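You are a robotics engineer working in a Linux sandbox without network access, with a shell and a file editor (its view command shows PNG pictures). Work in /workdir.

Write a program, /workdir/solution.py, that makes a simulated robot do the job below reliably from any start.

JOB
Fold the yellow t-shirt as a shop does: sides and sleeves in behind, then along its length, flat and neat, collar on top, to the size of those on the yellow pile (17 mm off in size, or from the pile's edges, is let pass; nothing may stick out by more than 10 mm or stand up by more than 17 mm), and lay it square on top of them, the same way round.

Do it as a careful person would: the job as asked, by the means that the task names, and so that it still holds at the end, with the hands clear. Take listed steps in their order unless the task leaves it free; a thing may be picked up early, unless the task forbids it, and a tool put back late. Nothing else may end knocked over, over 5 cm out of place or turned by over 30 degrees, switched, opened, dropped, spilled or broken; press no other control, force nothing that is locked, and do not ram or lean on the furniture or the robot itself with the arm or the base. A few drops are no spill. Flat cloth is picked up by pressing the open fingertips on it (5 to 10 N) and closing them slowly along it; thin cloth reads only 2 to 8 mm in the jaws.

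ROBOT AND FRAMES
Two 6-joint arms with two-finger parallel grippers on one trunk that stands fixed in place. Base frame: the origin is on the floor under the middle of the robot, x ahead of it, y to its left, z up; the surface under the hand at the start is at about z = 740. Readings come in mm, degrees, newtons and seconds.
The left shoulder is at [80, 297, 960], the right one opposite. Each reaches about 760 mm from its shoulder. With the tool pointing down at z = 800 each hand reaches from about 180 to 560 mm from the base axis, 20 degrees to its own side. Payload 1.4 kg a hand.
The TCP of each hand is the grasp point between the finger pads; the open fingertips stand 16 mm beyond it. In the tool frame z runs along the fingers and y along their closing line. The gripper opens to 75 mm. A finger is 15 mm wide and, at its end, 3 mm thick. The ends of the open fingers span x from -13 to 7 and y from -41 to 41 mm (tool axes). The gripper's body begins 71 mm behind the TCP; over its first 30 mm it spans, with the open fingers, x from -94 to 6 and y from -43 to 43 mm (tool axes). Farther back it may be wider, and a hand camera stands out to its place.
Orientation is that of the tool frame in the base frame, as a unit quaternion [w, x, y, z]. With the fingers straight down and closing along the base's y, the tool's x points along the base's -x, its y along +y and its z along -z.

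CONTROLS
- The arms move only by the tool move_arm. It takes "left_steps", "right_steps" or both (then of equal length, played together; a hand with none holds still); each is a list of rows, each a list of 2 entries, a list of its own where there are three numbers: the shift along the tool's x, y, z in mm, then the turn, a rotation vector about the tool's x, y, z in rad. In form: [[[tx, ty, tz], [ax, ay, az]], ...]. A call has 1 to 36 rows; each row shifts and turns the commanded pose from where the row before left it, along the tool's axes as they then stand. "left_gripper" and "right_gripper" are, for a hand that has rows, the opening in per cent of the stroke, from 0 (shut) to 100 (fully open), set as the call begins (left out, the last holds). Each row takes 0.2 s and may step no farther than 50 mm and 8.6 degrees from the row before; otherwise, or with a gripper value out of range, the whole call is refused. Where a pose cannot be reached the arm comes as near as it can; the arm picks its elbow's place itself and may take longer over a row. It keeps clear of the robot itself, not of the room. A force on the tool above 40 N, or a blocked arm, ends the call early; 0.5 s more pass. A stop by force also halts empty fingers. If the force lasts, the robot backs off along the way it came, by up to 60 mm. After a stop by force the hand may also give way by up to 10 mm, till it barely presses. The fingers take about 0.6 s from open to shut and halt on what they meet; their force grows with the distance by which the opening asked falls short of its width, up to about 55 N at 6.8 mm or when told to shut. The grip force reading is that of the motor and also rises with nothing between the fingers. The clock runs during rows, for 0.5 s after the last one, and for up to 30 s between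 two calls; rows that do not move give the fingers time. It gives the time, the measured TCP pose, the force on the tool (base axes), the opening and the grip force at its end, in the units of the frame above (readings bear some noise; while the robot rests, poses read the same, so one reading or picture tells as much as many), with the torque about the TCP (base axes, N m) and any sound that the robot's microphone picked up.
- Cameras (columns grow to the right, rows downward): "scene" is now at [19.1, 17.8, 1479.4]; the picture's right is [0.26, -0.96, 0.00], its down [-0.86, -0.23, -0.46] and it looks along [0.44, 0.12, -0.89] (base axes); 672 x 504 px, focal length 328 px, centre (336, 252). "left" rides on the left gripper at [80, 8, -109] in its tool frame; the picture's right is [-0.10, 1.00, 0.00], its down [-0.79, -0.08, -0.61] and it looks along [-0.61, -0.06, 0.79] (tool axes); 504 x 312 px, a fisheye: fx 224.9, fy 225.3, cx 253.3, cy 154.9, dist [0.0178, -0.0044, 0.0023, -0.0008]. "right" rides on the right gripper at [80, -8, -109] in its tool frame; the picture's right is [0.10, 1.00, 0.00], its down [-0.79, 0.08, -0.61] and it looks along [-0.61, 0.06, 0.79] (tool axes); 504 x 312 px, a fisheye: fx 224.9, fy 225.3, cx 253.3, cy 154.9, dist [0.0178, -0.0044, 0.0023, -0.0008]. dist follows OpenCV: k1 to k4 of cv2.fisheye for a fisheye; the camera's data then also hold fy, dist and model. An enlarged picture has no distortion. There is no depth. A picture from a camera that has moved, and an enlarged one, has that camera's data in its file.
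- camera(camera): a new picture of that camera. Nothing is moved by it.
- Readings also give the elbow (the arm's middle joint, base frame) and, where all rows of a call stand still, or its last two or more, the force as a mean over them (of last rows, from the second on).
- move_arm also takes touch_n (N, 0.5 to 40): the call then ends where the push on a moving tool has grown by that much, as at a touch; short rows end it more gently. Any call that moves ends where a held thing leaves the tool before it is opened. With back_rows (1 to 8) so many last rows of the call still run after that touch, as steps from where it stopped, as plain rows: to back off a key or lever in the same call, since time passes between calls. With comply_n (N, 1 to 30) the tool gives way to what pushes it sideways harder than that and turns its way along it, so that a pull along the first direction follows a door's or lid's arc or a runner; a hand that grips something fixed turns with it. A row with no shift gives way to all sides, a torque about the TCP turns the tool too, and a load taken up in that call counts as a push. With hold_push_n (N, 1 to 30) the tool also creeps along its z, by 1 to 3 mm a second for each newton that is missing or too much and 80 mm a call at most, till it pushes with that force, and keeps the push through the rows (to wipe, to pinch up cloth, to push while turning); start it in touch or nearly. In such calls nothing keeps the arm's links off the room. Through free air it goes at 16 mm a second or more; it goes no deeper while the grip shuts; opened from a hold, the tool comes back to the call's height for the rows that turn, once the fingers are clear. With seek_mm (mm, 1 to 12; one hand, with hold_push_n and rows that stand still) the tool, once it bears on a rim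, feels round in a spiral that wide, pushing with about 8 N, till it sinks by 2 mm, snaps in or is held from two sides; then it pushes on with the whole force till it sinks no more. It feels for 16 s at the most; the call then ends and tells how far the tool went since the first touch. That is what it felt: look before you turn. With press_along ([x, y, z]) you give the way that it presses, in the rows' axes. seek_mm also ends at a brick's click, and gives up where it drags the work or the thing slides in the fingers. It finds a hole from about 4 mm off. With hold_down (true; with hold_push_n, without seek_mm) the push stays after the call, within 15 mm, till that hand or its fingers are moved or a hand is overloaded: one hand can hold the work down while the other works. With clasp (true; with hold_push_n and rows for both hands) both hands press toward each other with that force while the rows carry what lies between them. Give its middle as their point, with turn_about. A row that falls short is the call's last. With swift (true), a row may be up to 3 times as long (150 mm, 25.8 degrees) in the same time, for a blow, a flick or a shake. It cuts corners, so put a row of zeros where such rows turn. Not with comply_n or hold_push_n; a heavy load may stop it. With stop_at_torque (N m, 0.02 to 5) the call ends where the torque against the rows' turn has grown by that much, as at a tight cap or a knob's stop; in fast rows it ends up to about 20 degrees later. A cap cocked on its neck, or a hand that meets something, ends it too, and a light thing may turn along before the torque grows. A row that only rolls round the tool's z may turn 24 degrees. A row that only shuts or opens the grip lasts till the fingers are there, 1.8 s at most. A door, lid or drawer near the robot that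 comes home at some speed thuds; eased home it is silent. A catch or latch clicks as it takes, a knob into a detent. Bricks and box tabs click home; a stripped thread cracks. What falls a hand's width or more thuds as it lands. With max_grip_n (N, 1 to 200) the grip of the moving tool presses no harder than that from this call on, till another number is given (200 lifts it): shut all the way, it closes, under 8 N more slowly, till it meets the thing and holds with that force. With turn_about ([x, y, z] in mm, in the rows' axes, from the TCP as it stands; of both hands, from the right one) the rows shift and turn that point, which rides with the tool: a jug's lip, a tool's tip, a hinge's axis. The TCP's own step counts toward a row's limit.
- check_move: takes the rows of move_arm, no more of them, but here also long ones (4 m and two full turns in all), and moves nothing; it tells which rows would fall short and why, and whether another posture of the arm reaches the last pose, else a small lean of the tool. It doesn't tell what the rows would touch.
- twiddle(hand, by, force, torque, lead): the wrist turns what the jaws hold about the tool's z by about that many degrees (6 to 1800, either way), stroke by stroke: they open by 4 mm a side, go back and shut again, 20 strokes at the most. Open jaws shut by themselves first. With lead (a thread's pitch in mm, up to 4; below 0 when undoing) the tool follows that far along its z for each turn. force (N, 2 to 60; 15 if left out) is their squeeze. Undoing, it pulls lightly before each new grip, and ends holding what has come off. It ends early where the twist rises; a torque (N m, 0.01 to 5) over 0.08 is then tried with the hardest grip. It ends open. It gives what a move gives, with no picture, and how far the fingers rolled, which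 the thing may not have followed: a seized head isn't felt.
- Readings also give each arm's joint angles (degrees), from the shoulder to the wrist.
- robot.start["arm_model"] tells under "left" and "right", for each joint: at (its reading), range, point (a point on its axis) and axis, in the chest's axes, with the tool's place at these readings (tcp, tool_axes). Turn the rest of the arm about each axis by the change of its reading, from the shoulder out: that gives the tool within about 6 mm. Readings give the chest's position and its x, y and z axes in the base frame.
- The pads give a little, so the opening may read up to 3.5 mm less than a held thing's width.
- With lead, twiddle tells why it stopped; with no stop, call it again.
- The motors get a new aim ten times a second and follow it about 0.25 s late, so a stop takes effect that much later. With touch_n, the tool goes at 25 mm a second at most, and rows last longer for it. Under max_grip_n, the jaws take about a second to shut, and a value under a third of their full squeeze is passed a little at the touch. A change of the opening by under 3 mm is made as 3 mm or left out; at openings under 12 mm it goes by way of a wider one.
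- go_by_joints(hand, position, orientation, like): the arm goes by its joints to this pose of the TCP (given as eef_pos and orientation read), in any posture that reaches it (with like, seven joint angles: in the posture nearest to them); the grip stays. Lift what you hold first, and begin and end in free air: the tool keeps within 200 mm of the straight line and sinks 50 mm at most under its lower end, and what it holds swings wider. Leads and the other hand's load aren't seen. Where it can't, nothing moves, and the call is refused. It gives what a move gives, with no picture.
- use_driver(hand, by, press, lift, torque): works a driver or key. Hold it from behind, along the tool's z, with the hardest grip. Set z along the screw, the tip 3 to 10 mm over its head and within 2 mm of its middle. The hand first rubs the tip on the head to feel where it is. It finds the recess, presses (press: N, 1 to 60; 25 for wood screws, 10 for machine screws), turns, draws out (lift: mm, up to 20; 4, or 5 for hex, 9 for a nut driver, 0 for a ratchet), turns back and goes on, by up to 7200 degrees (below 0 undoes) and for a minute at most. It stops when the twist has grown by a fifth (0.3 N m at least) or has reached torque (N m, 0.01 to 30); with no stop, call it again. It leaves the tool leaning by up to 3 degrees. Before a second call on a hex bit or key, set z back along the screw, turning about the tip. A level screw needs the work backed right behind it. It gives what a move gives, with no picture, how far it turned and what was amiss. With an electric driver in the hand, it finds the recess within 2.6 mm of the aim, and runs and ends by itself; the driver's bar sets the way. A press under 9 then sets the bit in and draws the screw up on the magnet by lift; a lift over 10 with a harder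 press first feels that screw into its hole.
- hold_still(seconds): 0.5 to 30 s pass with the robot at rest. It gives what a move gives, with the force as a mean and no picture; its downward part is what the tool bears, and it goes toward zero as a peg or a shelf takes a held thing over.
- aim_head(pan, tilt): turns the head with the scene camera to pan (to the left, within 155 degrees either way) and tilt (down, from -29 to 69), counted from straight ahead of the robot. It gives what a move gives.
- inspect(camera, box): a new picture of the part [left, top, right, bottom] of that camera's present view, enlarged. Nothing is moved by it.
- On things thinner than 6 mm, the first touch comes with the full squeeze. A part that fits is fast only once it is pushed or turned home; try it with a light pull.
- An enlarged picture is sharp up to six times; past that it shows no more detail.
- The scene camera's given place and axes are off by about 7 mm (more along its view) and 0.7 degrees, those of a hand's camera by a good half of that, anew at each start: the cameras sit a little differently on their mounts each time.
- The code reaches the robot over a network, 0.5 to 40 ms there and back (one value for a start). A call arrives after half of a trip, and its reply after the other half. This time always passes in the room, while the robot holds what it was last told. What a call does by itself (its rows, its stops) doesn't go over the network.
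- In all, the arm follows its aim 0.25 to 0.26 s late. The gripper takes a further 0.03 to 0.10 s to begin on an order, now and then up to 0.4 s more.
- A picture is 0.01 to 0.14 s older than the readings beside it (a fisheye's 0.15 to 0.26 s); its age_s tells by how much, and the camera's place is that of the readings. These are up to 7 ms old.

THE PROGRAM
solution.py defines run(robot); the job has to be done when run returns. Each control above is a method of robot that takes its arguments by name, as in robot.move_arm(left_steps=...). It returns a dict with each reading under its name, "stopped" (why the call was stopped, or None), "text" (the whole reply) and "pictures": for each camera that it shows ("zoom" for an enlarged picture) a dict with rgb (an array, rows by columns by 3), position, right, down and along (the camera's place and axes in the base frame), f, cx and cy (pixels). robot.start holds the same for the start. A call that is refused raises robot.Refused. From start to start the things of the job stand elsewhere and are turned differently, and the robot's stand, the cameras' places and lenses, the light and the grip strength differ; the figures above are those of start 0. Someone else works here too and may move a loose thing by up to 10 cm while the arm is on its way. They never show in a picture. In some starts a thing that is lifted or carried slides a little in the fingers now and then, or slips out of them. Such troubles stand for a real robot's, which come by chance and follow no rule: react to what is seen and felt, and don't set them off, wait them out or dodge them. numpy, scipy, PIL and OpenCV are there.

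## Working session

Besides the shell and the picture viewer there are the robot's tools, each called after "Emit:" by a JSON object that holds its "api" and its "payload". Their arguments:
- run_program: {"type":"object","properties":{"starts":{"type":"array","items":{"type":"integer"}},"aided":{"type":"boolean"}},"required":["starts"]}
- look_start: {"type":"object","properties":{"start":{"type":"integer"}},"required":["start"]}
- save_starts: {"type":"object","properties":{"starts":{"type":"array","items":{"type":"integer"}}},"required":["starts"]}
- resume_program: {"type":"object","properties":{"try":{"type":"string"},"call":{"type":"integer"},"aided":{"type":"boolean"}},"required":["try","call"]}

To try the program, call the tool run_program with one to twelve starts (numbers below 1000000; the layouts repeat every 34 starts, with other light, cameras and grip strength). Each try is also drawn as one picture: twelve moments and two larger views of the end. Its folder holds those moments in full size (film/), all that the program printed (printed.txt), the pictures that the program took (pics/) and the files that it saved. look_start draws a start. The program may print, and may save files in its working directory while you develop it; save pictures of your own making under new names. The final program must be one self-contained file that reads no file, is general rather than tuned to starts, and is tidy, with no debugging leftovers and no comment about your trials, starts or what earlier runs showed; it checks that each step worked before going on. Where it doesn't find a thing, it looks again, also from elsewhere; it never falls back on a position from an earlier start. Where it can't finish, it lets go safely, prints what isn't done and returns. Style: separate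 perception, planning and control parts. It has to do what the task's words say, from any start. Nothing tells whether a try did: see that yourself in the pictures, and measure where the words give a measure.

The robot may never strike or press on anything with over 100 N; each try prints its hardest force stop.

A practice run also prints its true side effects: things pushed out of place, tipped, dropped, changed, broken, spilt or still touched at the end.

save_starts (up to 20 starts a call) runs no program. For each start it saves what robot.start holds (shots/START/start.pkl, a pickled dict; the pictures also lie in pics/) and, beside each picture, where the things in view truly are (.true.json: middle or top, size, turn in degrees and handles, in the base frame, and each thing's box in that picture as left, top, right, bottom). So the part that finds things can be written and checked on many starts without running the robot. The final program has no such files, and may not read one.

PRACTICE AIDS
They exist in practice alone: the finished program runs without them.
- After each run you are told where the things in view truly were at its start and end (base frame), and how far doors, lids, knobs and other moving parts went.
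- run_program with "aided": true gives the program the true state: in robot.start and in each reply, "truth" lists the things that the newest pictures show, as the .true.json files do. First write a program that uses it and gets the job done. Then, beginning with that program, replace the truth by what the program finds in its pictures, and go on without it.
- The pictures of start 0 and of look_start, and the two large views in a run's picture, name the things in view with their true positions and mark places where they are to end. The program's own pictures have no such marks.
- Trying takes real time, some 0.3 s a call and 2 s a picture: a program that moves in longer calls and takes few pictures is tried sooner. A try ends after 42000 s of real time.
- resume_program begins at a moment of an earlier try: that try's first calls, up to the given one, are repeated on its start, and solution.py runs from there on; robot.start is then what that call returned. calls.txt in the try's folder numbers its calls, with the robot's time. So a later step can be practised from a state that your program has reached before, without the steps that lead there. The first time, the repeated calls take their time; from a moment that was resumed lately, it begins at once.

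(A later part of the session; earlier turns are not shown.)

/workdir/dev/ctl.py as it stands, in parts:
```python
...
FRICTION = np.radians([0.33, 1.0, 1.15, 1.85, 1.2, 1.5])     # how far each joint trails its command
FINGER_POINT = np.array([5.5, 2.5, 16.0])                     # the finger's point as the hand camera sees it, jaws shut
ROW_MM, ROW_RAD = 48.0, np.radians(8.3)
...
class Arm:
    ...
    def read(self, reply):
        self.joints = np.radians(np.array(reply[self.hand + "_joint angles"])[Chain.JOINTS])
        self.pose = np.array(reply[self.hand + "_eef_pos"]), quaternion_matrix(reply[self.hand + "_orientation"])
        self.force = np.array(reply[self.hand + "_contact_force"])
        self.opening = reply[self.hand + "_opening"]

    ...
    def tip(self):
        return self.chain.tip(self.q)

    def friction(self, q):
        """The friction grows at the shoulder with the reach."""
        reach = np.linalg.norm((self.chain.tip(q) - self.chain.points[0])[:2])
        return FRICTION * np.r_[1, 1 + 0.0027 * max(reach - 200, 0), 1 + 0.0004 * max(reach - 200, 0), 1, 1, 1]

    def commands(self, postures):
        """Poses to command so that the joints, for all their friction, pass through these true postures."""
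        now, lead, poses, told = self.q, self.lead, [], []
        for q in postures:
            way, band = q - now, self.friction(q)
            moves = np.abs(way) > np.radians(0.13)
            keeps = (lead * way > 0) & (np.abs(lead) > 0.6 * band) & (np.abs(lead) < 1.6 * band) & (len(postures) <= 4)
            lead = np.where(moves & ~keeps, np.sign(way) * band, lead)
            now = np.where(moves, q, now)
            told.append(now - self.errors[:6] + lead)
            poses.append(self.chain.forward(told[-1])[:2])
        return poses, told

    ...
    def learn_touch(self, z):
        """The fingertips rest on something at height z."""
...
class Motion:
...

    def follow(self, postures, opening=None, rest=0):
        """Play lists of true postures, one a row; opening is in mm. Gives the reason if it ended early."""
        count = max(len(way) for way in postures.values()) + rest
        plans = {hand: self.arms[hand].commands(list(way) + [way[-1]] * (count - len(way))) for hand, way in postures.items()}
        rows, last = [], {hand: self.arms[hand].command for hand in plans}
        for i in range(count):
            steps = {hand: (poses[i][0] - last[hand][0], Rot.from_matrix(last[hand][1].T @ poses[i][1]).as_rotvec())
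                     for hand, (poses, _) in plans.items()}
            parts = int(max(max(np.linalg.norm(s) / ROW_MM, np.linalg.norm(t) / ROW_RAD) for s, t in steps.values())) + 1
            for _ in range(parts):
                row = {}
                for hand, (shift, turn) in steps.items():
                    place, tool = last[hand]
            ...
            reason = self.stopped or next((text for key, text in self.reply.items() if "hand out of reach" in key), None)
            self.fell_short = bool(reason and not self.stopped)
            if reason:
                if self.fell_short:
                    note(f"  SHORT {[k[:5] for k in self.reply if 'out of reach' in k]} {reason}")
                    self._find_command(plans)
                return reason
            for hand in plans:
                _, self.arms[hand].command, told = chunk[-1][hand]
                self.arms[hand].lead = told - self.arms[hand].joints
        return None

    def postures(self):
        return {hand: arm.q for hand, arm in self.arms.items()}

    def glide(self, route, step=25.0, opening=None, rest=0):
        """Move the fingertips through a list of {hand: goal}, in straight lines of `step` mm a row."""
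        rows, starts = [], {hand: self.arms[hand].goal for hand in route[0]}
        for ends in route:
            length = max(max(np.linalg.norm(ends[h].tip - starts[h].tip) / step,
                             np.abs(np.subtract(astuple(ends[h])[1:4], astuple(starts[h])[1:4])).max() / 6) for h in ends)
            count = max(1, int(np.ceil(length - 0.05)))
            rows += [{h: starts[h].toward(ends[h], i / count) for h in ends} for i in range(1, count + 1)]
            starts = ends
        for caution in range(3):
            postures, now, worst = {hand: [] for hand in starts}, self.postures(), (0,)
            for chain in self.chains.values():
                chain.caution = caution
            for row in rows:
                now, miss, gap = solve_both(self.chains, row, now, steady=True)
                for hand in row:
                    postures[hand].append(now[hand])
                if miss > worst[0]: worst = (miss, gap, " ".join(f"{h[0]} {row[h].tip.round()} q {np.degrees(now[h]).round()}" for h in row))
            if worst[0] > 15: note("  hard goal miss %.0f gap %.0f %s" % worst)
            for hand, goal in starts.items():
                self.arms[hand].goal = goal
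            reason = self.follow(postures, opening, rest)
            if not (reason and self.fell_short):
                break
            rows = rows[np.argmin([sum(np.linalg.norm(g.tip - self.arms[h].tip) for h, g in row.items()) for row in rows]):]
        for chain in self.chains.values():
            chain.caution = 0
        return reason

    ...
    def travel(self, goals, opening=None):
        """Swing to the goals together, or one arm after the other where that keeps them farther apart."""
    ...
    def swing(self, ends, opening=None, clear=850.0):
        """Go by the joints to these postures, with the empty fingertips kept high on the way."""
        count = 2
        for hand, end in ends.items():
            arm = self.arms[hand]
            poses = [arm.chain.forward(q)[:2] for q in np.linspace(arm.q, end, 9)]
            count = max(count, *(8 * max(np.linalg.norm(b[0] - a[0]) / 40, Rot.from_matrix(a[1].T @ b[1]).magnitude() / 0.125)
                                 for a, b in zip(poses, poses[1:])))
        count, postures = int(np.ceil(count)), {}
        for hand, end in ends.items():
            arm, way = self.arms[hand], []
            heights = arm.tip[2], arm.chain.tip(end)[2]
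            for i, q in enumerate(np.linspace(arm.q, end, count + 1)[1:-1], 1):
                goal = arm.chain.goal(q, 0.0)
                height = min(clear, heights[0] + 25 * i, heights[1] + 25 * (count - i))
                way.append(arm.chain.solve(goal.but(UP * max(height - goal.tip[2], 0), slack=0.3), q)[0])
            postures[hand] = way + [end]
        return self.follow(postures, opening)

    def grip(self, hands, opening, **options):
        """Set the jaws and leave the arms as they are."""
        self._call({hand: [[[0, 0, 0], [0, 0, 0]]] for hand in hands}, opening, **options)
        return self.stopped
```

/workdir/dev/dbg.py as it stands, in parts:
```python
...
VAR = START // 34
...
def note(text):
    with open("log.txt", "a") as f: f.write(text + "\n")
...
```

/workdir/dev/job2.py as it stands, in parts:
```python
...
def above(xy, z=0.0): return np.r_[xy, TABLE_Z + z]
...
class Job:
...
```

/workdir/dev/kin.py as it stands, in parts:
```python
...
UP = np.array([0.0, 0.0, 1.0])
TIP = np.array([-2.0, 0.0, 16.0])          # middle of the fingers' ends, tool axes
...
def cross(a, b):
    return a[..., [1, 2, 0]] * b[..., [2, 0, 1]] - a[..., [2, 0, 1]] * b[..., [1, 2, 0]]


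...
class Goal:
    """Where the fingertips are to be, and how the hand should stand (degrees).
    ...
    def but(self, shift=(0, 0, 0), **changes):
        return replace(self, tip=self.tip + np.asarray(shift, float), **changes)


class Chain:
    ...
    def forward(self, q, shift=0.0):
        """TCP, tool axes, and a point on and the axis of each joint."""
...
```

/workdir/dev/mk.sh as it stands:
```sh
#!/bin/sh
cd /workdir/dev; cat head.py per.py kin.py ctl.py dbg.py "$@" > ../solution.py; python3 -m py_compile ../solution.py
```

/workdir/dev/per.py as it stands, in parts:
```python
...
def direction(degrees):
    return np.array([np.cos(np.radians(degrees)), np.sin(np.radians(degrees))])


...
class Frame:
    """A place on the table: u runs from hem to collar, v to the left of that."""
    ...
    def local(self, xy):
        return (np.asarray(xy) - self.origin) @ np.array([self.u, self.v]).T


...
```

```bash
cd /workdir/dev; cp ctl.py ctl1.py; python - <<'E'
s=open('ctl.py').read()
s=s.replace('''FINGER_POINT =''','''STIFFNESS = np.array([80, 80, 80, 10, 10, 10.0])              # N m for each radian that a joint is held back
FINGER_POINT =''',1)
s=s.replace('''    def commands(self, postures):
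        """Poses to command so that the joints, for all their friction, pass through these true postures."""
        now, lead, poses, told = self.q, self.lead, [], []
''','''    def bend(self, q, force):
        """How far the command must lie beyond this posture for the fingertips to push with the force."""
        tcp, tool, points, axes = self.chain.forward(q)
        return cross(axes, tcp + tool @ TIP - points) @ force / 1000 / STIFFNESS

    def commands(self, postures, force):
        """Poses to command so that the joints, for all their friction, pass through these true postures."""
        now, lead, poses, told = self.q, self.lead, [], []
''')
s=s.replace('''told.append(now - self.errors[:6] + lead)''','''told.append(now - self.errors[:6] + lead + self.bend(now, force))''')
s=s.replace('''    def follow(self, postures, opening=None, rest=0):''','''    def follow(self, postures, opening=None, rest=0, forces=None):''')
s=s.replace('''        plans = {hand: self.arms[hand].commands(list(way) + [way[-1]] * (count - len(way))) for hand, way in postures.items()}
''','''        forces = forces or {hand: np.zeros(3) for hand in postures}
        plans = {hand: self.arms[hand].commands(list(way) + [way[-1]] * (count - len(way)), forces[hand])
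                 for hand, way in postures.items()}
''')
s=s.replace('''                _, self.arms[hand].command, told = chunk[-1][hand]
                self.arms[hand].lead = told - self.arms[hand].joints
''','''                arm = self.arms[hand]
                _, arm.command, told = chunk[-1][hand]
                band = 1.6 * arm.friction(arm.q)
                arm.lead = np.clip(told - arm.joints - arm.bend(arm.q, forces[hand]), -band, band)
''')
s=s.replace('''    def glide(self, route, step=25.0, opening=None, rest=0):''','''    def glide(self, route, step=25.0, opening=None, rest=0, forces=None):''')
s=s.replace('''reason = self.follow(postures, opening, rest)
            if not (reason''','''reason = self.follow(postures, opening, rest, forces)
            if not (reason''')
s=s.replace('''    def grip(self, hands''','''    def bear(self, loads, share=0.5):
        """Press straight down with so many newtons, from where the fingertips rest."""
        for hand, load in loads.items():
            arm = self.arms[hand]
            band = arm.friction(arm.q)
            arm.lead = share * np.clip(2 * arm.bend(arm.q, -UP * load), -band, band)
        return self.follow({hand: [self.arms[hand].q] for hand in loads}, forces={hand: -UP * load for hand, load in loads.items()})

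    def grip(self, hands''')
open('ctl.py','w').write(s)
E
cat > p13.py <<'E'

def run(robot):
    J = Job(robot); m = J.m; arm = m.arms["left"]
    share, load = [(0, 8), (0.5, 7), (1, 5), (1, 7)][VAR % 4]; note(f"share {share} load {load}")
    for R, turn, lean, tilt in [(280, 0, 0, 0), (285, -30, 25, 0), (380, 0, 8, 0), (380, 90, 12, 0), (380, 0, 25, 0), (380, 0, 12, -15), (470, 60, 10, 0), (470, 0, 25, 0), (560, 0, 30, 0), (340, -47, 28, 0)]:
        g = Goal(above(np.array([60, 300]) + R * direction(36), 0), 36 + turn, lean, tilt)
        F = Frame(g.tip[:2], g.heading); s = f"{R} {turn} {lean} {tilt}: "
        def say(): return f" | {F.local(arm.tip[:2])} z {arm.tip[2]-740:.1f} Fz {arm.force[2]:.1f} h {np.linalg.norm(arm.force[:2]):.0f}"
        m.travel({"left": g.but(UP * 70)}, 30)
        m.glide([{"left": g.but(UP * 24)}], step=15); s += say()
        for z in (-2, -7, -12):
            m.glide([{"left": g.but(UP * z)}], step=12)
            if arm.force[2] > 5 or arm.tip[2] - 740 - z > 4: break
        s += f" | {z}" + say()
        m.bear({"left": load}, share); s += say()
        m.grip(["left"], 0, max_grip_n=40); s += say()
        if tilt == 0: arm.learn_touch(740.0)
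        note(s)
        m.glide([{"left": g.but(UP * 70)}], step=20)
E
./mk.sh per2.py job2.py p13.py
```

```text
(no output)
```

Emit:
{"api": "run_program", "payload": {"starts": [27,61,95,129,17,51,85,119], "aided": true}}

```text
start 27: the program ran to its end; ended at 86 s after 61 calls; force stops 0; side effects: none; picture: runs/020_start27/film.png
truly, at the start (base frame, mm): yellow t-shirt middle [541.0, -84.0, 742.0], its own corners (two of the hem, then the upper outer ends) [[292.0, 55.0, 742.0], [330.0, -276.0, 742.0], [683.0, -322.0, 743.0], [627.0, 179.0, 743.0]], the middle of its top edge [743.0, -62.0, 742.0], 100% lying open; folded yellow t-shirt middle [406.0, -446.0, 771.0], turned -90.0 degrees; folded yellow t-shirt middle [416.0, -443.0, 750.0], turned -92.0 degrees
truly, at the end (base frame, mm): yellow t-shirt middle [541.0, -84.0, 742.0], its own corners (two of the hem, then the upper outer ends) [[292.0, 55.0, 742.0], [330.0, -276.0, 742.0], [683.0, -322.0, 743.0], [627.0, 179.0, 743.0]], the middle of its top edge [743.0, -62.0, 742.0], 100% lying open; folded yellow t-shirt middle [406.0, -446.0, 771.0], turned -90.0 degrees; folded yellow t-shirt middle [416.0, -443.0, 750.0], turned -92.0 degrees

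start 61: the program ran to its end; ended at 88 s after 61 calls; force stops 0; side effects: none; picture: runs/020_start61/film.png
truly, at the start (base frame, mm): yellow t-shirt middle [541.0, -84.0, 742.0], its own corners (two of the hem, then the upper outer ends) [[292.0, 55.0, 742.0], [330.0, -276.0, 742.0], [683.0, -322.0, 743.0], [627.0, 179.0, 743.0]], the middle of its top edge [743.0, -62.0, 742.0], 100% lying open; folded yellow t-shirt middle [406.0, -446.0, 771.0], turned -90.0 degrees; folded yellow t-shirt middle [416.0, -443.0, 750.0], turned -92.0 degrees
truly, at the end (base frame, mm): yellow t-shirt middle [541.0, -84.0, 742.0], its own corners (two of the hem, then the upper outer ends) [[292.0, 55.0, 742.0], [330.0, -276.0, 742.0], [683.0, -322.0, 743.0], [627.0, 179.0, 743.0]], the middle of its top edge [743.0, -62.0, 742.0], 100% lying open; folded yellow t-shirt middle [406.0, -446.0, 771.0], turned -90.0 degrees; folded yellow t-shirt middle [416.0, -443.0, 750.0], turned -92.0 degrees

start 95: the program ran to its end; ended at 89 s after 62 calls; force stops 0; side effects: none; picture: runs/020_start95/film.png
truly, at the start (base frame, mm): yellow t-shirt middle [541.0, -84.0, 742.0], its own corners (two of the hem, then the upper outer ends) [[292.0, 55.0, 742.0], [330.0, -276.0, 742.0], [683.0, -322.0, 743.0], [627.0, 179.0, 743.0]], the middle of its top edge [743.0, -62.0, 742.0], 100% lying open; folded yellow t-shirt middle [406.0, -446.0, 771.0], turned -90.0 degrees; folded yellow t-shirt middle [416.0, -443.0, 750.0], turned -92.0 degrees
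truly, at the end (base frame, mm): yellow t-shirt middle [541.0, -84.0, 742.0], its own corners (two of the hem, then the upper outer ends) [[292.0, 55.0, 742.0], [330.0, -276.0, 742.0], [683.0, -322.0, 743.0], [627.0, 179.0, 743.0]], the middle of its top edge [743.0, -62.0, 742.0], 100% lying open; folded yellow t-shirt middle [406.0, -446.0, 771.0], turned -90.0 degrees; folded yellow t-shirt middle [416.0, -443.0, 750.0], turned -92.0 degrees

start 129: the program ran to its end; ended at 91 s after 62 calls; force stops 0; side effects: none; picture: runs/020_start129/film.png
truly, at the start (base frame, mm): yellow t-shirt middle [541.0, -84.0, 742.0], its own corners (two of the hem, then the upper outer ends) [[292.0, 55.0, 742.0], [330.0, -275.0, 742.0], [683.0, -322.0, 743.0], [627.0, 179.0, 743.0]], the middle of its top edge [743.0, -61.0, 742.0], 100% lying open; folded yellow t-shirt middle [406.0, -446.0, 771.0], turned -90.0 degrees; folded yellow t-shirt middle [416.0, -443.0, 750.0], turned -92.0 degrees
truly, at the end (base frame, mm): yellow t-shirt middle [541.0, -84.0, 742.0], its own corners (two of the hem, then the upper outer ends) [[292.0, 55.0, 742.0], [330.0, -275.0, 742.0], [683.0, -322.0, 743.0], [627.0, 179.0, 743.0]], the middle of its top edge [743.0, -61.0, 742.0], 100% lying open; folded yellow t-shirt middle [406.0, -446.0, 771.0], turned -90.0 degrees; folded yellow t-shirt middle [416.0, -443.0, 750.0], turned -92.0 degrees

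start 17: the program ran to its end; ended at 88 s after 62 calls; force stops 0; side effects: none; picture: runs/020_start17/film.png
truly, at the start (base frame, mm): yellow t-shirt middle [470.0, -78.0, 742.0], its own corners (two of the hem, then the upper outer ends) [[292.0, 145.0, 742.0], [202.0, -176.0, 742.0], [513.0, -352.0, 743.0], [648.0, 135.0, 743.0]], the middle of its top edge [665.0, -132.0, 742.0], 100% lying open; folded yellow t-shirt middle [371.0, -486.0, 771.0], turned -62.0 degrees; folded yellow t-shirt middle [377.0, -481.0, 750.0], turned -65.0 degrees
truly, at the end (base frame, mm): yellow t-shirt middle [470.0, -78.0, 742.0], its own corners (two of the hem, then the upper outer ends) [[292.0, 145.0, 742.0], [202.0, -176.0, 742.0], [513.0, -352.0, 743.0], [648.0, 135.0, 743.0]], the middle of its top edge [665.0, -132.0, 742.0], 100% lying open; folded yellow t-shirt middle [371.0, -486.0, 771.0], turned -62.0 degrees; folded yellow t-shirt middle [377.0, -481.0, 750.0], turned -65.0 degrees

start 51: the program ran to its end; ended at 90 s after 64 calls; force stops 0; side effects: none; picture: runs/020_start51/film.png
truly, at the start (base frame, mm): yellow t-shirt middle [470.0, -78.0, 742.0], its own corners (two of the hem, then the upper outer ends) [[292.0, 145.0, 742.0], [202.0, -176.0, 742.0], [513.0, -352.0, 743.0], [648.0, 135.0, 743.0]], the middle of its top edge [665.0, -132.0, 742.0], 100% lying open; folded yellow t-shirt middle [371.0, -486.0, 771.0], turned -62.0 degrees; folded yellow t-shirt middle [377.0, -481.0, 750.0], turned -65.0 degrees
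truly, at the end (base frame, mm): yellow t-shirt middle [470.0, -78.0, 742.0], its own corners (two of the hem, then the upper outer ends) [[292.0, 145.0, 742.0], [202.0, -176.0, 742.0], [513.0, -352.0, 743.0], [648.0, 135.0, 743.0]], the middle of its top edge [665.0, -132.0, 742.0], 100% lying open; folded yellow t-shirt middle [371.0, -486.0, 771.0], turned -62.0 degrees; folded yellow t-shirt middle [377.0, -481.0, 750.0], turned -65.0 degrees

start 85: the program ran to its end; ended at 90 s after 63 calls; force stops 0; side effects: none; picture: runs/020_start85/film.png
truly, at the start (base frame, mm): yellow t-shirt middle [470.0, -78.0, 742.0], its own corners (two of the hem, then the upper outer ends) [[292.0, 145.0, 742.0], [202.0, -176.0, 742.0], [513.0, -352.0, 743.0], [648.0, 135.0, 743.0]], the middle of its top edge [665.0, -132.0, 742.0], 100% lying open; folded yellow t-shirt middle [371.0, -486.0, 771.0], turned -62.0 degrees; folded yellow t-shirt middle [377.0, -481.0, 750.0], turned -65.0 degrees
truly, at the end (base frame, mm): yellow t-shirt middle [470.0, -78.0, 742.0], its own corners (two of the hem, then the upper outer ends) [[292.0, 145.0, 742.0], [202.0, -176.0, 742.0], [513.0, -352.0, 743.0], [648.0, 135.0, 743.0]], the middle of its top edge [665.0, -132.0, 742.0], 100% lying open; folded yellow t-shirt middle [371.0, -486.0, 771.0], turned -62.0 degrees; folded yellow t-shirt middle [377.0, -481.0, 750.0], turned -65.0 degrees

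start 119: the program ran to its end; ended at 90 s after 61 calls; force stops 0; side effects: none; picture: runs/020_start119/film.png
truly, at the start (base frame, mm): yellow t-shirt middle [470.0, -78.0, 742.0], its own corners (two of the hem, then the upper outer ends) [[292.0, 145.0, 742.0], [202.0, -176.0, 742.0], [513.0, -352.0, 743.0], [648.0, 135.0, 743.0]], the middle of its top edge [665.0, -132.0, 742.0], 100% lying open; folded yellow t-shirt middle [371.0, -486.0, 771.0], turned -62.0 degrees; folded yellow t-shirt middle [377.0, -481.0, 750.0], turned -65.0 degrees
truly, at the end (base frame, mm): yellow t-shirt middle [470.0, -78.0, 742.0], its own corners (two of the hem, then the upper outer ends) [[292.0, 145.0, 742.0], [202.0, -176.0, 742.0], [513.0, -352.0, 743.0], [648.0, 135.0, 743.0]], the middle of its top edge [665.0, -132.0, 742.0], 100% lying open; folded yellow t-shirt middle [371.0, -486.0, 771.0], turned -62.0 degrees; folded yellow t-shirt middle [377.0, -481.0, 750.0], turned -65.0 degrees
```

```bash
cd /workdir/runs; for s in 27 17 61 51 95 85 129 119; do grep -v touch 020_start$s/log.txt | sed 's/  */ /g' | cut -d'|' -f1,3-; done | cut -c1-150
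```

```text
share 0 load 8
280 0 0 0: | -2 | [-6. 0.9] z 0.1 Fz 8.7 h 1 | [-6. 1.6] z 0.1 Fz 8.3 h 1 | [-4.6 -1.7] z -0.6 Fz 4.8 h 0
285 -30 25 0: | -2 | [-4.7 -1.1] z 2.0 Fz 10.8 h 2 | [-5. -0.7] z 2.3 Fz 9.6 h 2 | [-6.8 -7.6] z 1.9 Fz 5.0 h 1
380 0 8 0: | -2 | [-1.3 1.1] z 1.4 Fz 5.8 h 1 | [-1.8 2.4] z 1.5 Fz 7.2 h 2 | [-3.1 -0.9] z 0.2 Fz 5.8 h 1
380 90 12 0: | -2 | [-0.1 6. ] z 1.6 Fz 6.6 h 0 | [-0.1 6.3] z 1.6 Fz 8.4 h 1 | [-0. 2.2] z 1.5 Fz 4.6 h 1
380 0 25 0: | -2 | [-4.9 3. ] z 2.2 Fz 9.7 h 3 | [-5.8 3.7] z 2.0 Fz 9.4 h 1 | [-6.5 -2. ] z 1.9 Fz 5.8 h 2
380 0 12 -15: | -2 | [-2.5 0.6] z 5.4 Fz 10.5 h 1 | [-2.2 2.9] z 5.8 Fz 10.0 h 1 | [-4. 6.6] z 3.2 Fz 3.9 h 1
470 60 10 0: | -2 | [-0.6 4.2] z 0.4 Fz 6.2 h 1 | [1.3 4.6] z 0.7 Fz 6.7 h 1 | [2.2 0.1] z 0.0 Fz 5.2 h 2
470 0 25 0: | -2 | [-5.7 1.4] z -1.2 Fz 6.3 h 2 | [-5.7 3.3] z -1.1 Fz 10.8 h 2 | [-6.8 4.7] z -0.6 Fz 9.5 h 1
560 0 30 0: | -2 | [-2. 0.3] z 2.1 Fz 7.5 h 1 | [-2.8 2.3] z 1.8 Fz 9.2 h 1 | [-3.7 -5.4] z 0.8 Fz 6.7 h 3
340 -47 28 0: | -2 | [-0.8 -1.7] z 2.7 Fz 10.6 h 2 | [-2.5 -1.4] z 2.4 Fz 10.5 h 0 | [ -2.9 -10. ] z 2.4 Fz 8.7 h 3
share 0 load 8
280 0 0 0: | -7 | [ 1.5 -0.2] z -0.9 Fz 9.1 h 1 | [ 1.1 -0.8] z -0.8 Fz 9.0 h 0 | [1.1 3.1] z -0.8 Fz 5.9 h 1
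285 -30 25 0: | -2 | [-2.3 -1.8] z 2.8 Fz 13.6 h 1 | [-3. -1.5] z 2.8 Fz 11.8 h 0 | [-4. 1.6] z 2.2 Fz 3.7 h 1
380 0 8 0: | -2 | [1.6 1.5] z 0.4 Fz 6.8 h 0 | [0.8 1.1] z 0.1 Fz 6.4 h 1 | [0.3 6.7] z 0.2 Fz 6.2 h 1
380 90 12 0: | -2 | [ 0.9 -1.3] z 0.1 Fz 6.9 h 1 | [-0.1 -0.8] z 0.1 Fz 7.3 h 1 | [-0.1 -3.2] z 0.1 Fz 6.5 h 0
380 0 25 0: | -2 | [ 1.7 -0.1] z 2.3 Fz 8.7 h 3 | [0.1 0.6] z 1.7 Fz 9.1 h 1 | [-0.9 8.6] z 1.6 Fz 7.5 h 2
380 0 12 -15: | -2 | [-3.3 1.6] z 3.4 Fz 9.2 h 1 | [-3. 1.5] z 3.8 Fz 9.0 h 1 | [-6.3 5. ] z -0.1 Fz 4.3 h 1
470 60 10 0: | -2 | [-2.1 2.5] z -0.8 Fz 5.8 h 3 | [-0.9 3.2] z -0.8 Fz 7.6 h 1 | [ 0.1 -1.1] z -0.8 Fz 6.9 h 1
470 0 25 0: | -2 | [-3. 0.8] z 1.6 Fz 6.6 h 2 | [-3.5 1.8] z 1.5 Fz 9.2 h 1 | [-4.7 10.9] z 1.1 Fz 7.6 h 2
560 0 30 0: | -2 | [ 0.7 -0.7] z 2.4 Fz 5.0 h 2 | [-0.5 0.9] z 1.2 Fz 8.1 h 1 | [-1.4 11.5] z 0.2 Fz 6.5 h 2
340 -47 28 0: | -2 | [-3. -1.5] z 1.0 Fz 10.2 h 2 | [-3.3 -1.9] z 0.8 Fz 11.5 h 1 | [-4.6 1.8] z 0.0 Fz 4.6 h 2
share 0.5 load 7
280 0 0 0: | -2 | [-2.5 -1.9] z -0.1 Fz 6.9 h 2 | [-2.1 -0.7] z -0.2 Fz 9.2 h 1 | [ -2. -11.] z -0.8 Fz 8.6 h 2
285 -30 25 0: | -2 | [-3.6 -2.5] z 1.5 Fz 11.8 h 1 | [-4.5 -1.8] z 1.5 Fz 12.5 h 2 | [-6.1 -7.4] z 1.2 Fz 10.7 h 2
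380 0 8 0: | -2 | [-3.2 0.6] z 1.6 Fz 7.8 h 0 | [-3.2 0.6] z 1.6 Fz 9.6 h 1 | [-3.5 -6.7] z 0.7 Fz 8.0 h 1
380 90 12 0: | -2 | [-1.4 2.5] z 2.0 Fz 8.8 h 1 | [-1.7 3.7] z 1.6 Fz 10.4 h 0 | [-1. -7.] z 1.7 Fz 6.9 h 1
380 0 25 0: | -2 | [0.4 1. ] z 3.2 Fz 11.0 h 3 | [-1.3 1.5] z 2.2 Fz 12.5 h 1 | [-1.2 -5.4] z 2.2 Fz 8.6 h 2
380 0 12 -15: | -2 | [-3.3 0.9] z 6.2 Fz 12.7 h 1 | [-3.9 1.1] z 6.0 Fz 11.7 h 2 | [-5.4 8.5] z 3.0 Fz 8.8 h 1
470 60 10 0: | -2 | [-2.4 2.1] z 0.4 Fz 6.6 h 1 | [-1.3 2.7] z 0.3 Fz 9.7 h 1 | [ 0.3 -5.1] z -0.3 Fz 7.8 h 0
470 0 25 0: | -2 | [-4.9 0.1] z -0.3 Fz 5.8 h 1 | [-6.2 2.5] z -1.3 Fz 8.0 h 2 | [-7. 5.1] z -1.0 Fz 11.5 h 1
560 0 30 0: | -2 | [-3.1 -1.9] z 3.2 Fz 9.3 h 1 | [-4.3 -0.8] z 2.0 Fz 11.4 h 2 | [-4.6 -9. ] z 1.6 Fz 6.8 h 3
340 -47 28 0: | -2 | [-3.2 -3.9] z 2.4 Fz 12.2 h 2 | [-4.7 -3.8] z 2.0 Fz 12.6 h 0 | [-4.7 -9.7] z 2.1 Fz 10.6 h 1
share 0.5 load 7
280 0 0 0: | -2 | [-0.1 1.3] z -0.7 Fz 6.2 h 0 | [-0.1 1.5] z -0.7 Fz 8.0 h 1 | [-0.1 5.4] z -1.1 Fz 9.4 h 1
285 -30 25 0: | -2 | [-1.3 -1.6] z 3.0 Fz 11.1 h 1 | [-2.6 -1.1] z 3.0 Fz 10.7 h 1 | [-2.9 3.3] z 2.7 Fz 5.4 h 3
380 0 8 0: | -7 | [0.8 0.9] z 0.0 Fz 10.2 h 1 | [0.4 1. ] z 0.1 Fz 8.6 h 0 | [-0.1 5.5] z 0.2 Fz 8.0 h 1
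380 90 12 0: | -7 | [0.1 0.3] z -0.5 Fz 8.7 h 4 | [0. 1.2] z -0.5 Fz 11.4 h 1 | [ 0.4 -1.1] z -0.5 Fz 8.9 h 2
380 0 25 0: | -2 | [2.8 1. ] z 2.7 Fz 7.8 h 1 | [1.6 2. ] z 1.9 Fz 9.4 h 0 | [ 0.6 11.4] z 1.3 Fz 11.7 h 1
380 0 12 -15: | -2 | [0.2 2.1] z 3.8 Fz 9.8 h 0 | [-0.3 2.3] z 3.5 Fz 10.2 h 1 | [-2.5 7.4] z -0.5 Fz 7.5 h 2
470 60 10 0: | -7 | [-0. 1.3] z -0.4 Fz 10.5 h 2 | [-0.5 2. ] z -1.1 Fz 10.6 h 3 | [ 0.6 -3.2] z -0.6 Fz 8.9 h 1
470 0 25 0: | -2 | [-0.5 -1.7] z 2.0 Fz 5.7 h 2 | [-1.8 0.1] z 1.0 Fz 9.3 h 1 | [-2.8 10.3] z 0.9 Fz 7.9 h 2
560 0 30 0: | -2 | [-0.7 1.7] z 2.6 Fz 5.9 h 1 | [-1.3 1.7] z 1.9 Fz 8.9 h 2 | [-3.3 12.6] z 0.3 Fz 8.5 h 2
340 -47 28 0: | -2 | [-1. -3.7] z 1.1 Fz 10.2 h 3 | [-1.6 -5. ] z 0.6 Fz 12.2 h 1 | [-2.7 -0.4] z 0.4 Fz 3.4 h 2
share 1 load 5
280 0 0 0: | -2 | [ 0.6 -1.5] z 0.4 Fz 7.0 h 1 | [ 0.3 -1.1] z 0.1 Fz 10.1 h 1 | [ 0.4 -11.9] z -0.5 Fz 8.3 h 2
285 -30 25 0: | -2 | [-0.2 0.6] z 1.8 Fz 10.1 h 1 | [-1.7 0.8] z 1.5 Fz 12.2 h 1 | [-2.3 -7.5] z 1.0 Fz 10.4 h 0
380 0 8 0: | -2 | [-5. 0.4] z 1.4 Fz 9.2 h 1 | [-5.4 2. ] z 0.8 Fz 12.0 h 2 | [-6.1 -7.3] z -0.0 Fz 10.6 h 2
380 90 12 0: | -2 | [-2. 3.1] z 2.2 Fz 7.1 h 0 | [-1.3 3.2] z 2.1 Fz 12.0 h 1 | [-1.6 -6.1] z 1.2 Fz 7.0 h 2
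380 0 25 0: | -2 | [ 0.3 -0.1] z 3.9 Fz 9.4 h 3 | [-1.7 1.4] z 2.7 Fz 11.2 h 2 | [-1.3 -7.2] z 2.9 Fz 7.4 h 2
380 0 12 -15: | -2 | [ 1.1 -0.5] z 6.4 Fz 10.1 h 2 | [ 0.3 -0.7] z 5.7 Fz 9.8 h 1 | [-0.9 5.8] z 2.9 Fz 8.4 h 2
470 60 10 0: | -2 | [-3.9 4.3] z 0.6 Fz 6.3 h 1 | [-2.6 6.3] z -0.6 Fz 10.3 h 2 | [-0.9 -2.9] z -0.5 Fz 7.9 h 1
470 0 25 0: | -7 | [1. 0.3] z -0.3 Fz 6.3 h 3 | [-0.7 1.2] z -1.4 Fz 8.9 h 1 | [-1.6 2.6] z -1.0 Fz 12.3 h 2
560 0 30 0: | -2 | [ 0.8 -2.8] z 3.5 Fz 5.9 h 1 | [-1.1 -2.6] z 1.7 Fz 9.1 h 1 | [ -1.2 -13.7] z 1.3 Fz 8.7 h 2
340 -47 28 0: | -2 | [-2.8 -2.5] z 3.2 Fz 10.8 h 3 | [-4.8 -2.9] z 2.5 Fz 11.7 h 1 | [-5.7 -7. ] z 2.1 Fz 10.4 h 1
share 1 load 5
280 0 0 0: | -2 | [-0. 2.7] z -0.7 Fz 6.7 h 1 | [0. 1.9] z -0.7 Fz 9.8 h 1 | [0.9 5.7] z -0.8 Fz 11.3 h 0
285 -30 25 0: | -2 | [ 1. -1.3] z 3.0 Fz 11.3 h 2 | [-0.3 -0.8] z 3.0 Fz 11.4 h 2 | [-1.6 3.8] z 2.3 Fz 6.5 h 2
380 0 8 0: | -2 | [0.3 0.9] z 0.4 Fz 5.1 h 0 | [-0.1 1.5] z -0.2 Fz 8.6 h 2 | [-0.9 6.8] z -0.4 Fz 10.3 h 2
380 90 12 0: | -7 | [ 1.5 -1.3] z 0.3 Fz 12.3 h 3 | [ 2.2 -0.5] z -0.4 Fz 12.2 h 1 | [ 1.9 -3.3] z -0.3 Fz 9.7 h 1
380 0 25 0: | -2 | [0.9 0.6] z 3.3 Fz 7.4 h 2 | [0.1 1.6] z 2.6 Fz 10.3 h 1 | [-2.1 9.6] z 2.0 Fz 9.2 h 2
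380 0 12 -15: | -2 | [-3.3 0.5] z 4.5 Fz 10.7 h 1 | [-4.5 1.9] z 3.3 Fz 12.1 h 3 | [-7.7 7. ] z -0.5 Fz 8.9 h 2
470 60 10 0: | -7 | [-1. 3.5] z 0.0 Fz 6.5 h 7 | [0.3 5. ] z -0.4 Fz 9.9 h 1 | [ 0.5 -2. ] z -1.0 Fz 8.2 h 2
470 0 25 0: | -2 | [-0.6 0.7] z 2.5 Fz 5.3 h 1 | [-2.1 1. ] z 1.2 Fz 9.2 h 2 | [-2.7 10.5] z 1.2 Fz 10.5 h 1
560 0 30 0: | -2 | [-4.9 -0.1] z 2.2 Fz 9.1 h 2 | [-6.1 1.5] z 1.0 Fz 12.6 h 4 | [-7.5 12.2] z 0.1 Fz 9.8 h 3
340 -47 28 0: | -2 | [-2.1 -2.7] z 1.8 Fz 11.2 h 3 | [-3.5 -3. ] z 0.8 Fz 13.7 h 1 | [-4.9 4.5] z 0.2 Fz 7.1 h 3
share 1 load 7
280 0 0 0: | -2 | [-0.7 -0.6] z 0.3 Fz 7.2 h 1 | [-0.6 -0.8] z -0.1 Fz 9.2 h 1 | [ -0.2 -11.7] z -0.4 Fz 9.2 h 2
285 -30 25 0: | -2 | [1.2 0.7] z 2.0 Fz 10.2 h 2 | [-0.6 2.3] z 1.6 Fz 13.1 h 2 | [-2.3 -5.6] z 0.7 Fz 13.9 h 1
380 0 8 0: | -2 | [ 0.2 -0.2] z 2.0 Fz 7.9 h 1 | [-0.7 1.1] z 1.4 Fz 11.0 h 1 | [-0.2 -9.6] z 0.9 Fz 10.2 h 2
380 90 12 0: | -2 | [-1.6 3.9] z 2.2 Fz 7.7 h 2 | [-0.9 4.6] z 1.8 Fz 11.8 h 1 | [-1.2 -5.5] z 1.2 Fz 11.4 h 3
380 0 25 0: | -2 | [ 0.1 -0.8] z 3.4 Fz 9.5 h 2 | [-1.1 2. ] z 2.6 Fz 12.8 h 2 | [-2.7 -7.7] z 1.4 Fz 8.4 h 3
380 0 12 -15: | -2 | [-2.2 1.2] z 6.5 Fz 11.9 h 1 | [-2.7 2.4] z 6.1 Fz 13.8 h 3 | [-3.8 12.3] z 2.4 Fz 9.5 h 2
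470 60 10 0: | -7 | [-2.1 2.7] z 0.5 Fz 5.9 h 8 | [-1.1 4.5] z -0.7 Fz 13.0 h 1 | [ 0.1 -7. ] z -1.6 Fz 12.1 h 2
470 0 25 0: | -2 | [-3.3 1.4] z 0.8 Fz 6.6 h 2 | [-5.7 2.9] z -0.8 Fz 10.6 h 2 | [-5.8 6.9] z -0.0 Fz 13.6 h 0
560 0 30 0: | -2 | [1.6 0.5] z 5.0 Fz 5.9 h 2 | [-1.1 -0.4] z 2.2 Fz 10.2 h 1 | [ -1.6 -10.9] z 1.3 Fz 8.0 h 2
340 -47 28 0: | -2 | [-2.3 -0.4] z 3.7 Fz 11.9 h 3 | [-4.5 -0.7] z 2.9 Fz 14.1 h 1 | [-5.3 -6.4] z 2.3 Fz 15.7 h 2
share 1 load 7
280 0 0 0: | -2 | [-0.5 1. ] z -0.1 Fz 5.5 h 1 | [-0.8 1.2] z -1.0 Fz 12.0 h 2 | [-0.7 5.1] z -1.1 Fz 13.2 h 2
285 -30 25 0: | -2 | [-2.8 -0.1] z 3.0 Fz 12.8 h 2 | [-3.8 0.7] z 3.0 Fz 13.1 h 1 | [-4.8 7.5] z 2.6 Fz 8.5 h 3
380 0 8 0: | -2 | [-3.8 -0.1] z 0.9 Fz 8.3 h 1 | [-3.7 1.9] z 0.3 Fz 13.0 h 3 | [-5.2 7.5] z -0.2 Fz 10.2 h 2
380 90 12 0: | -2 | [0.2 2.6] z 1.0 Fz 8.4 h 1 | [1.2 3.8] z -0.3 Fz 10.9 h 1 | [0.5 0.2] z -0.6 Fz 11.6 h 1
380 0 25 0: | -2 | [-2. 2.6] z 2.9 Fz 11.4 h 2 | [-3.7 4.3] z 2.0 Fz 13.3 h 1 | [-5. 11.] z 1.7 Fz 12.3 h 1
380 0 12 -15: | -2 | [-1.3 1.1] z 4.4 Fz 10.3 h 1 | [-1.8 3.6] z 3.5 Fz 12.0 h 2 | [-4. 13.] z -0.0 Fz 9.1 h 1
470 60 10 0: | -2 | [0.7 4.4] z 1.0 Fz 7.0 h 1 | [1.3 5.7] z -0.6 Fz 10.9 h 2 | [1.9 0.1] z -0.9 Fz 10.7 h 2
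470 0 25 0: | -2 | [-1.7 2.7] z 2.8 Fz 7.2 h 1 | [-3.3 3.6] z 1.0 Fz 10.8 h 2 | [-4.6 10.6] z 0.6 Fz 12.6 h 2
560 0 30 0: | -2 | [-1.6 0.9] z 3.6 Fz 7.5 h 2 | [-3.2 3.2] z 1.5 Fz 14.6 h 3 | [-4.1 14.9] z 1.1 Fz 12.4 h 3
340 -47 28 0: | -2 | [-3.2 -3.6] z 1.6 Fz 10.4 h 3 | [-4.8 -4. ] z 0.7 Fz 11.5 h 2 | [-7.2 3.9] z -0.1 Fz 8.4 h 3
```

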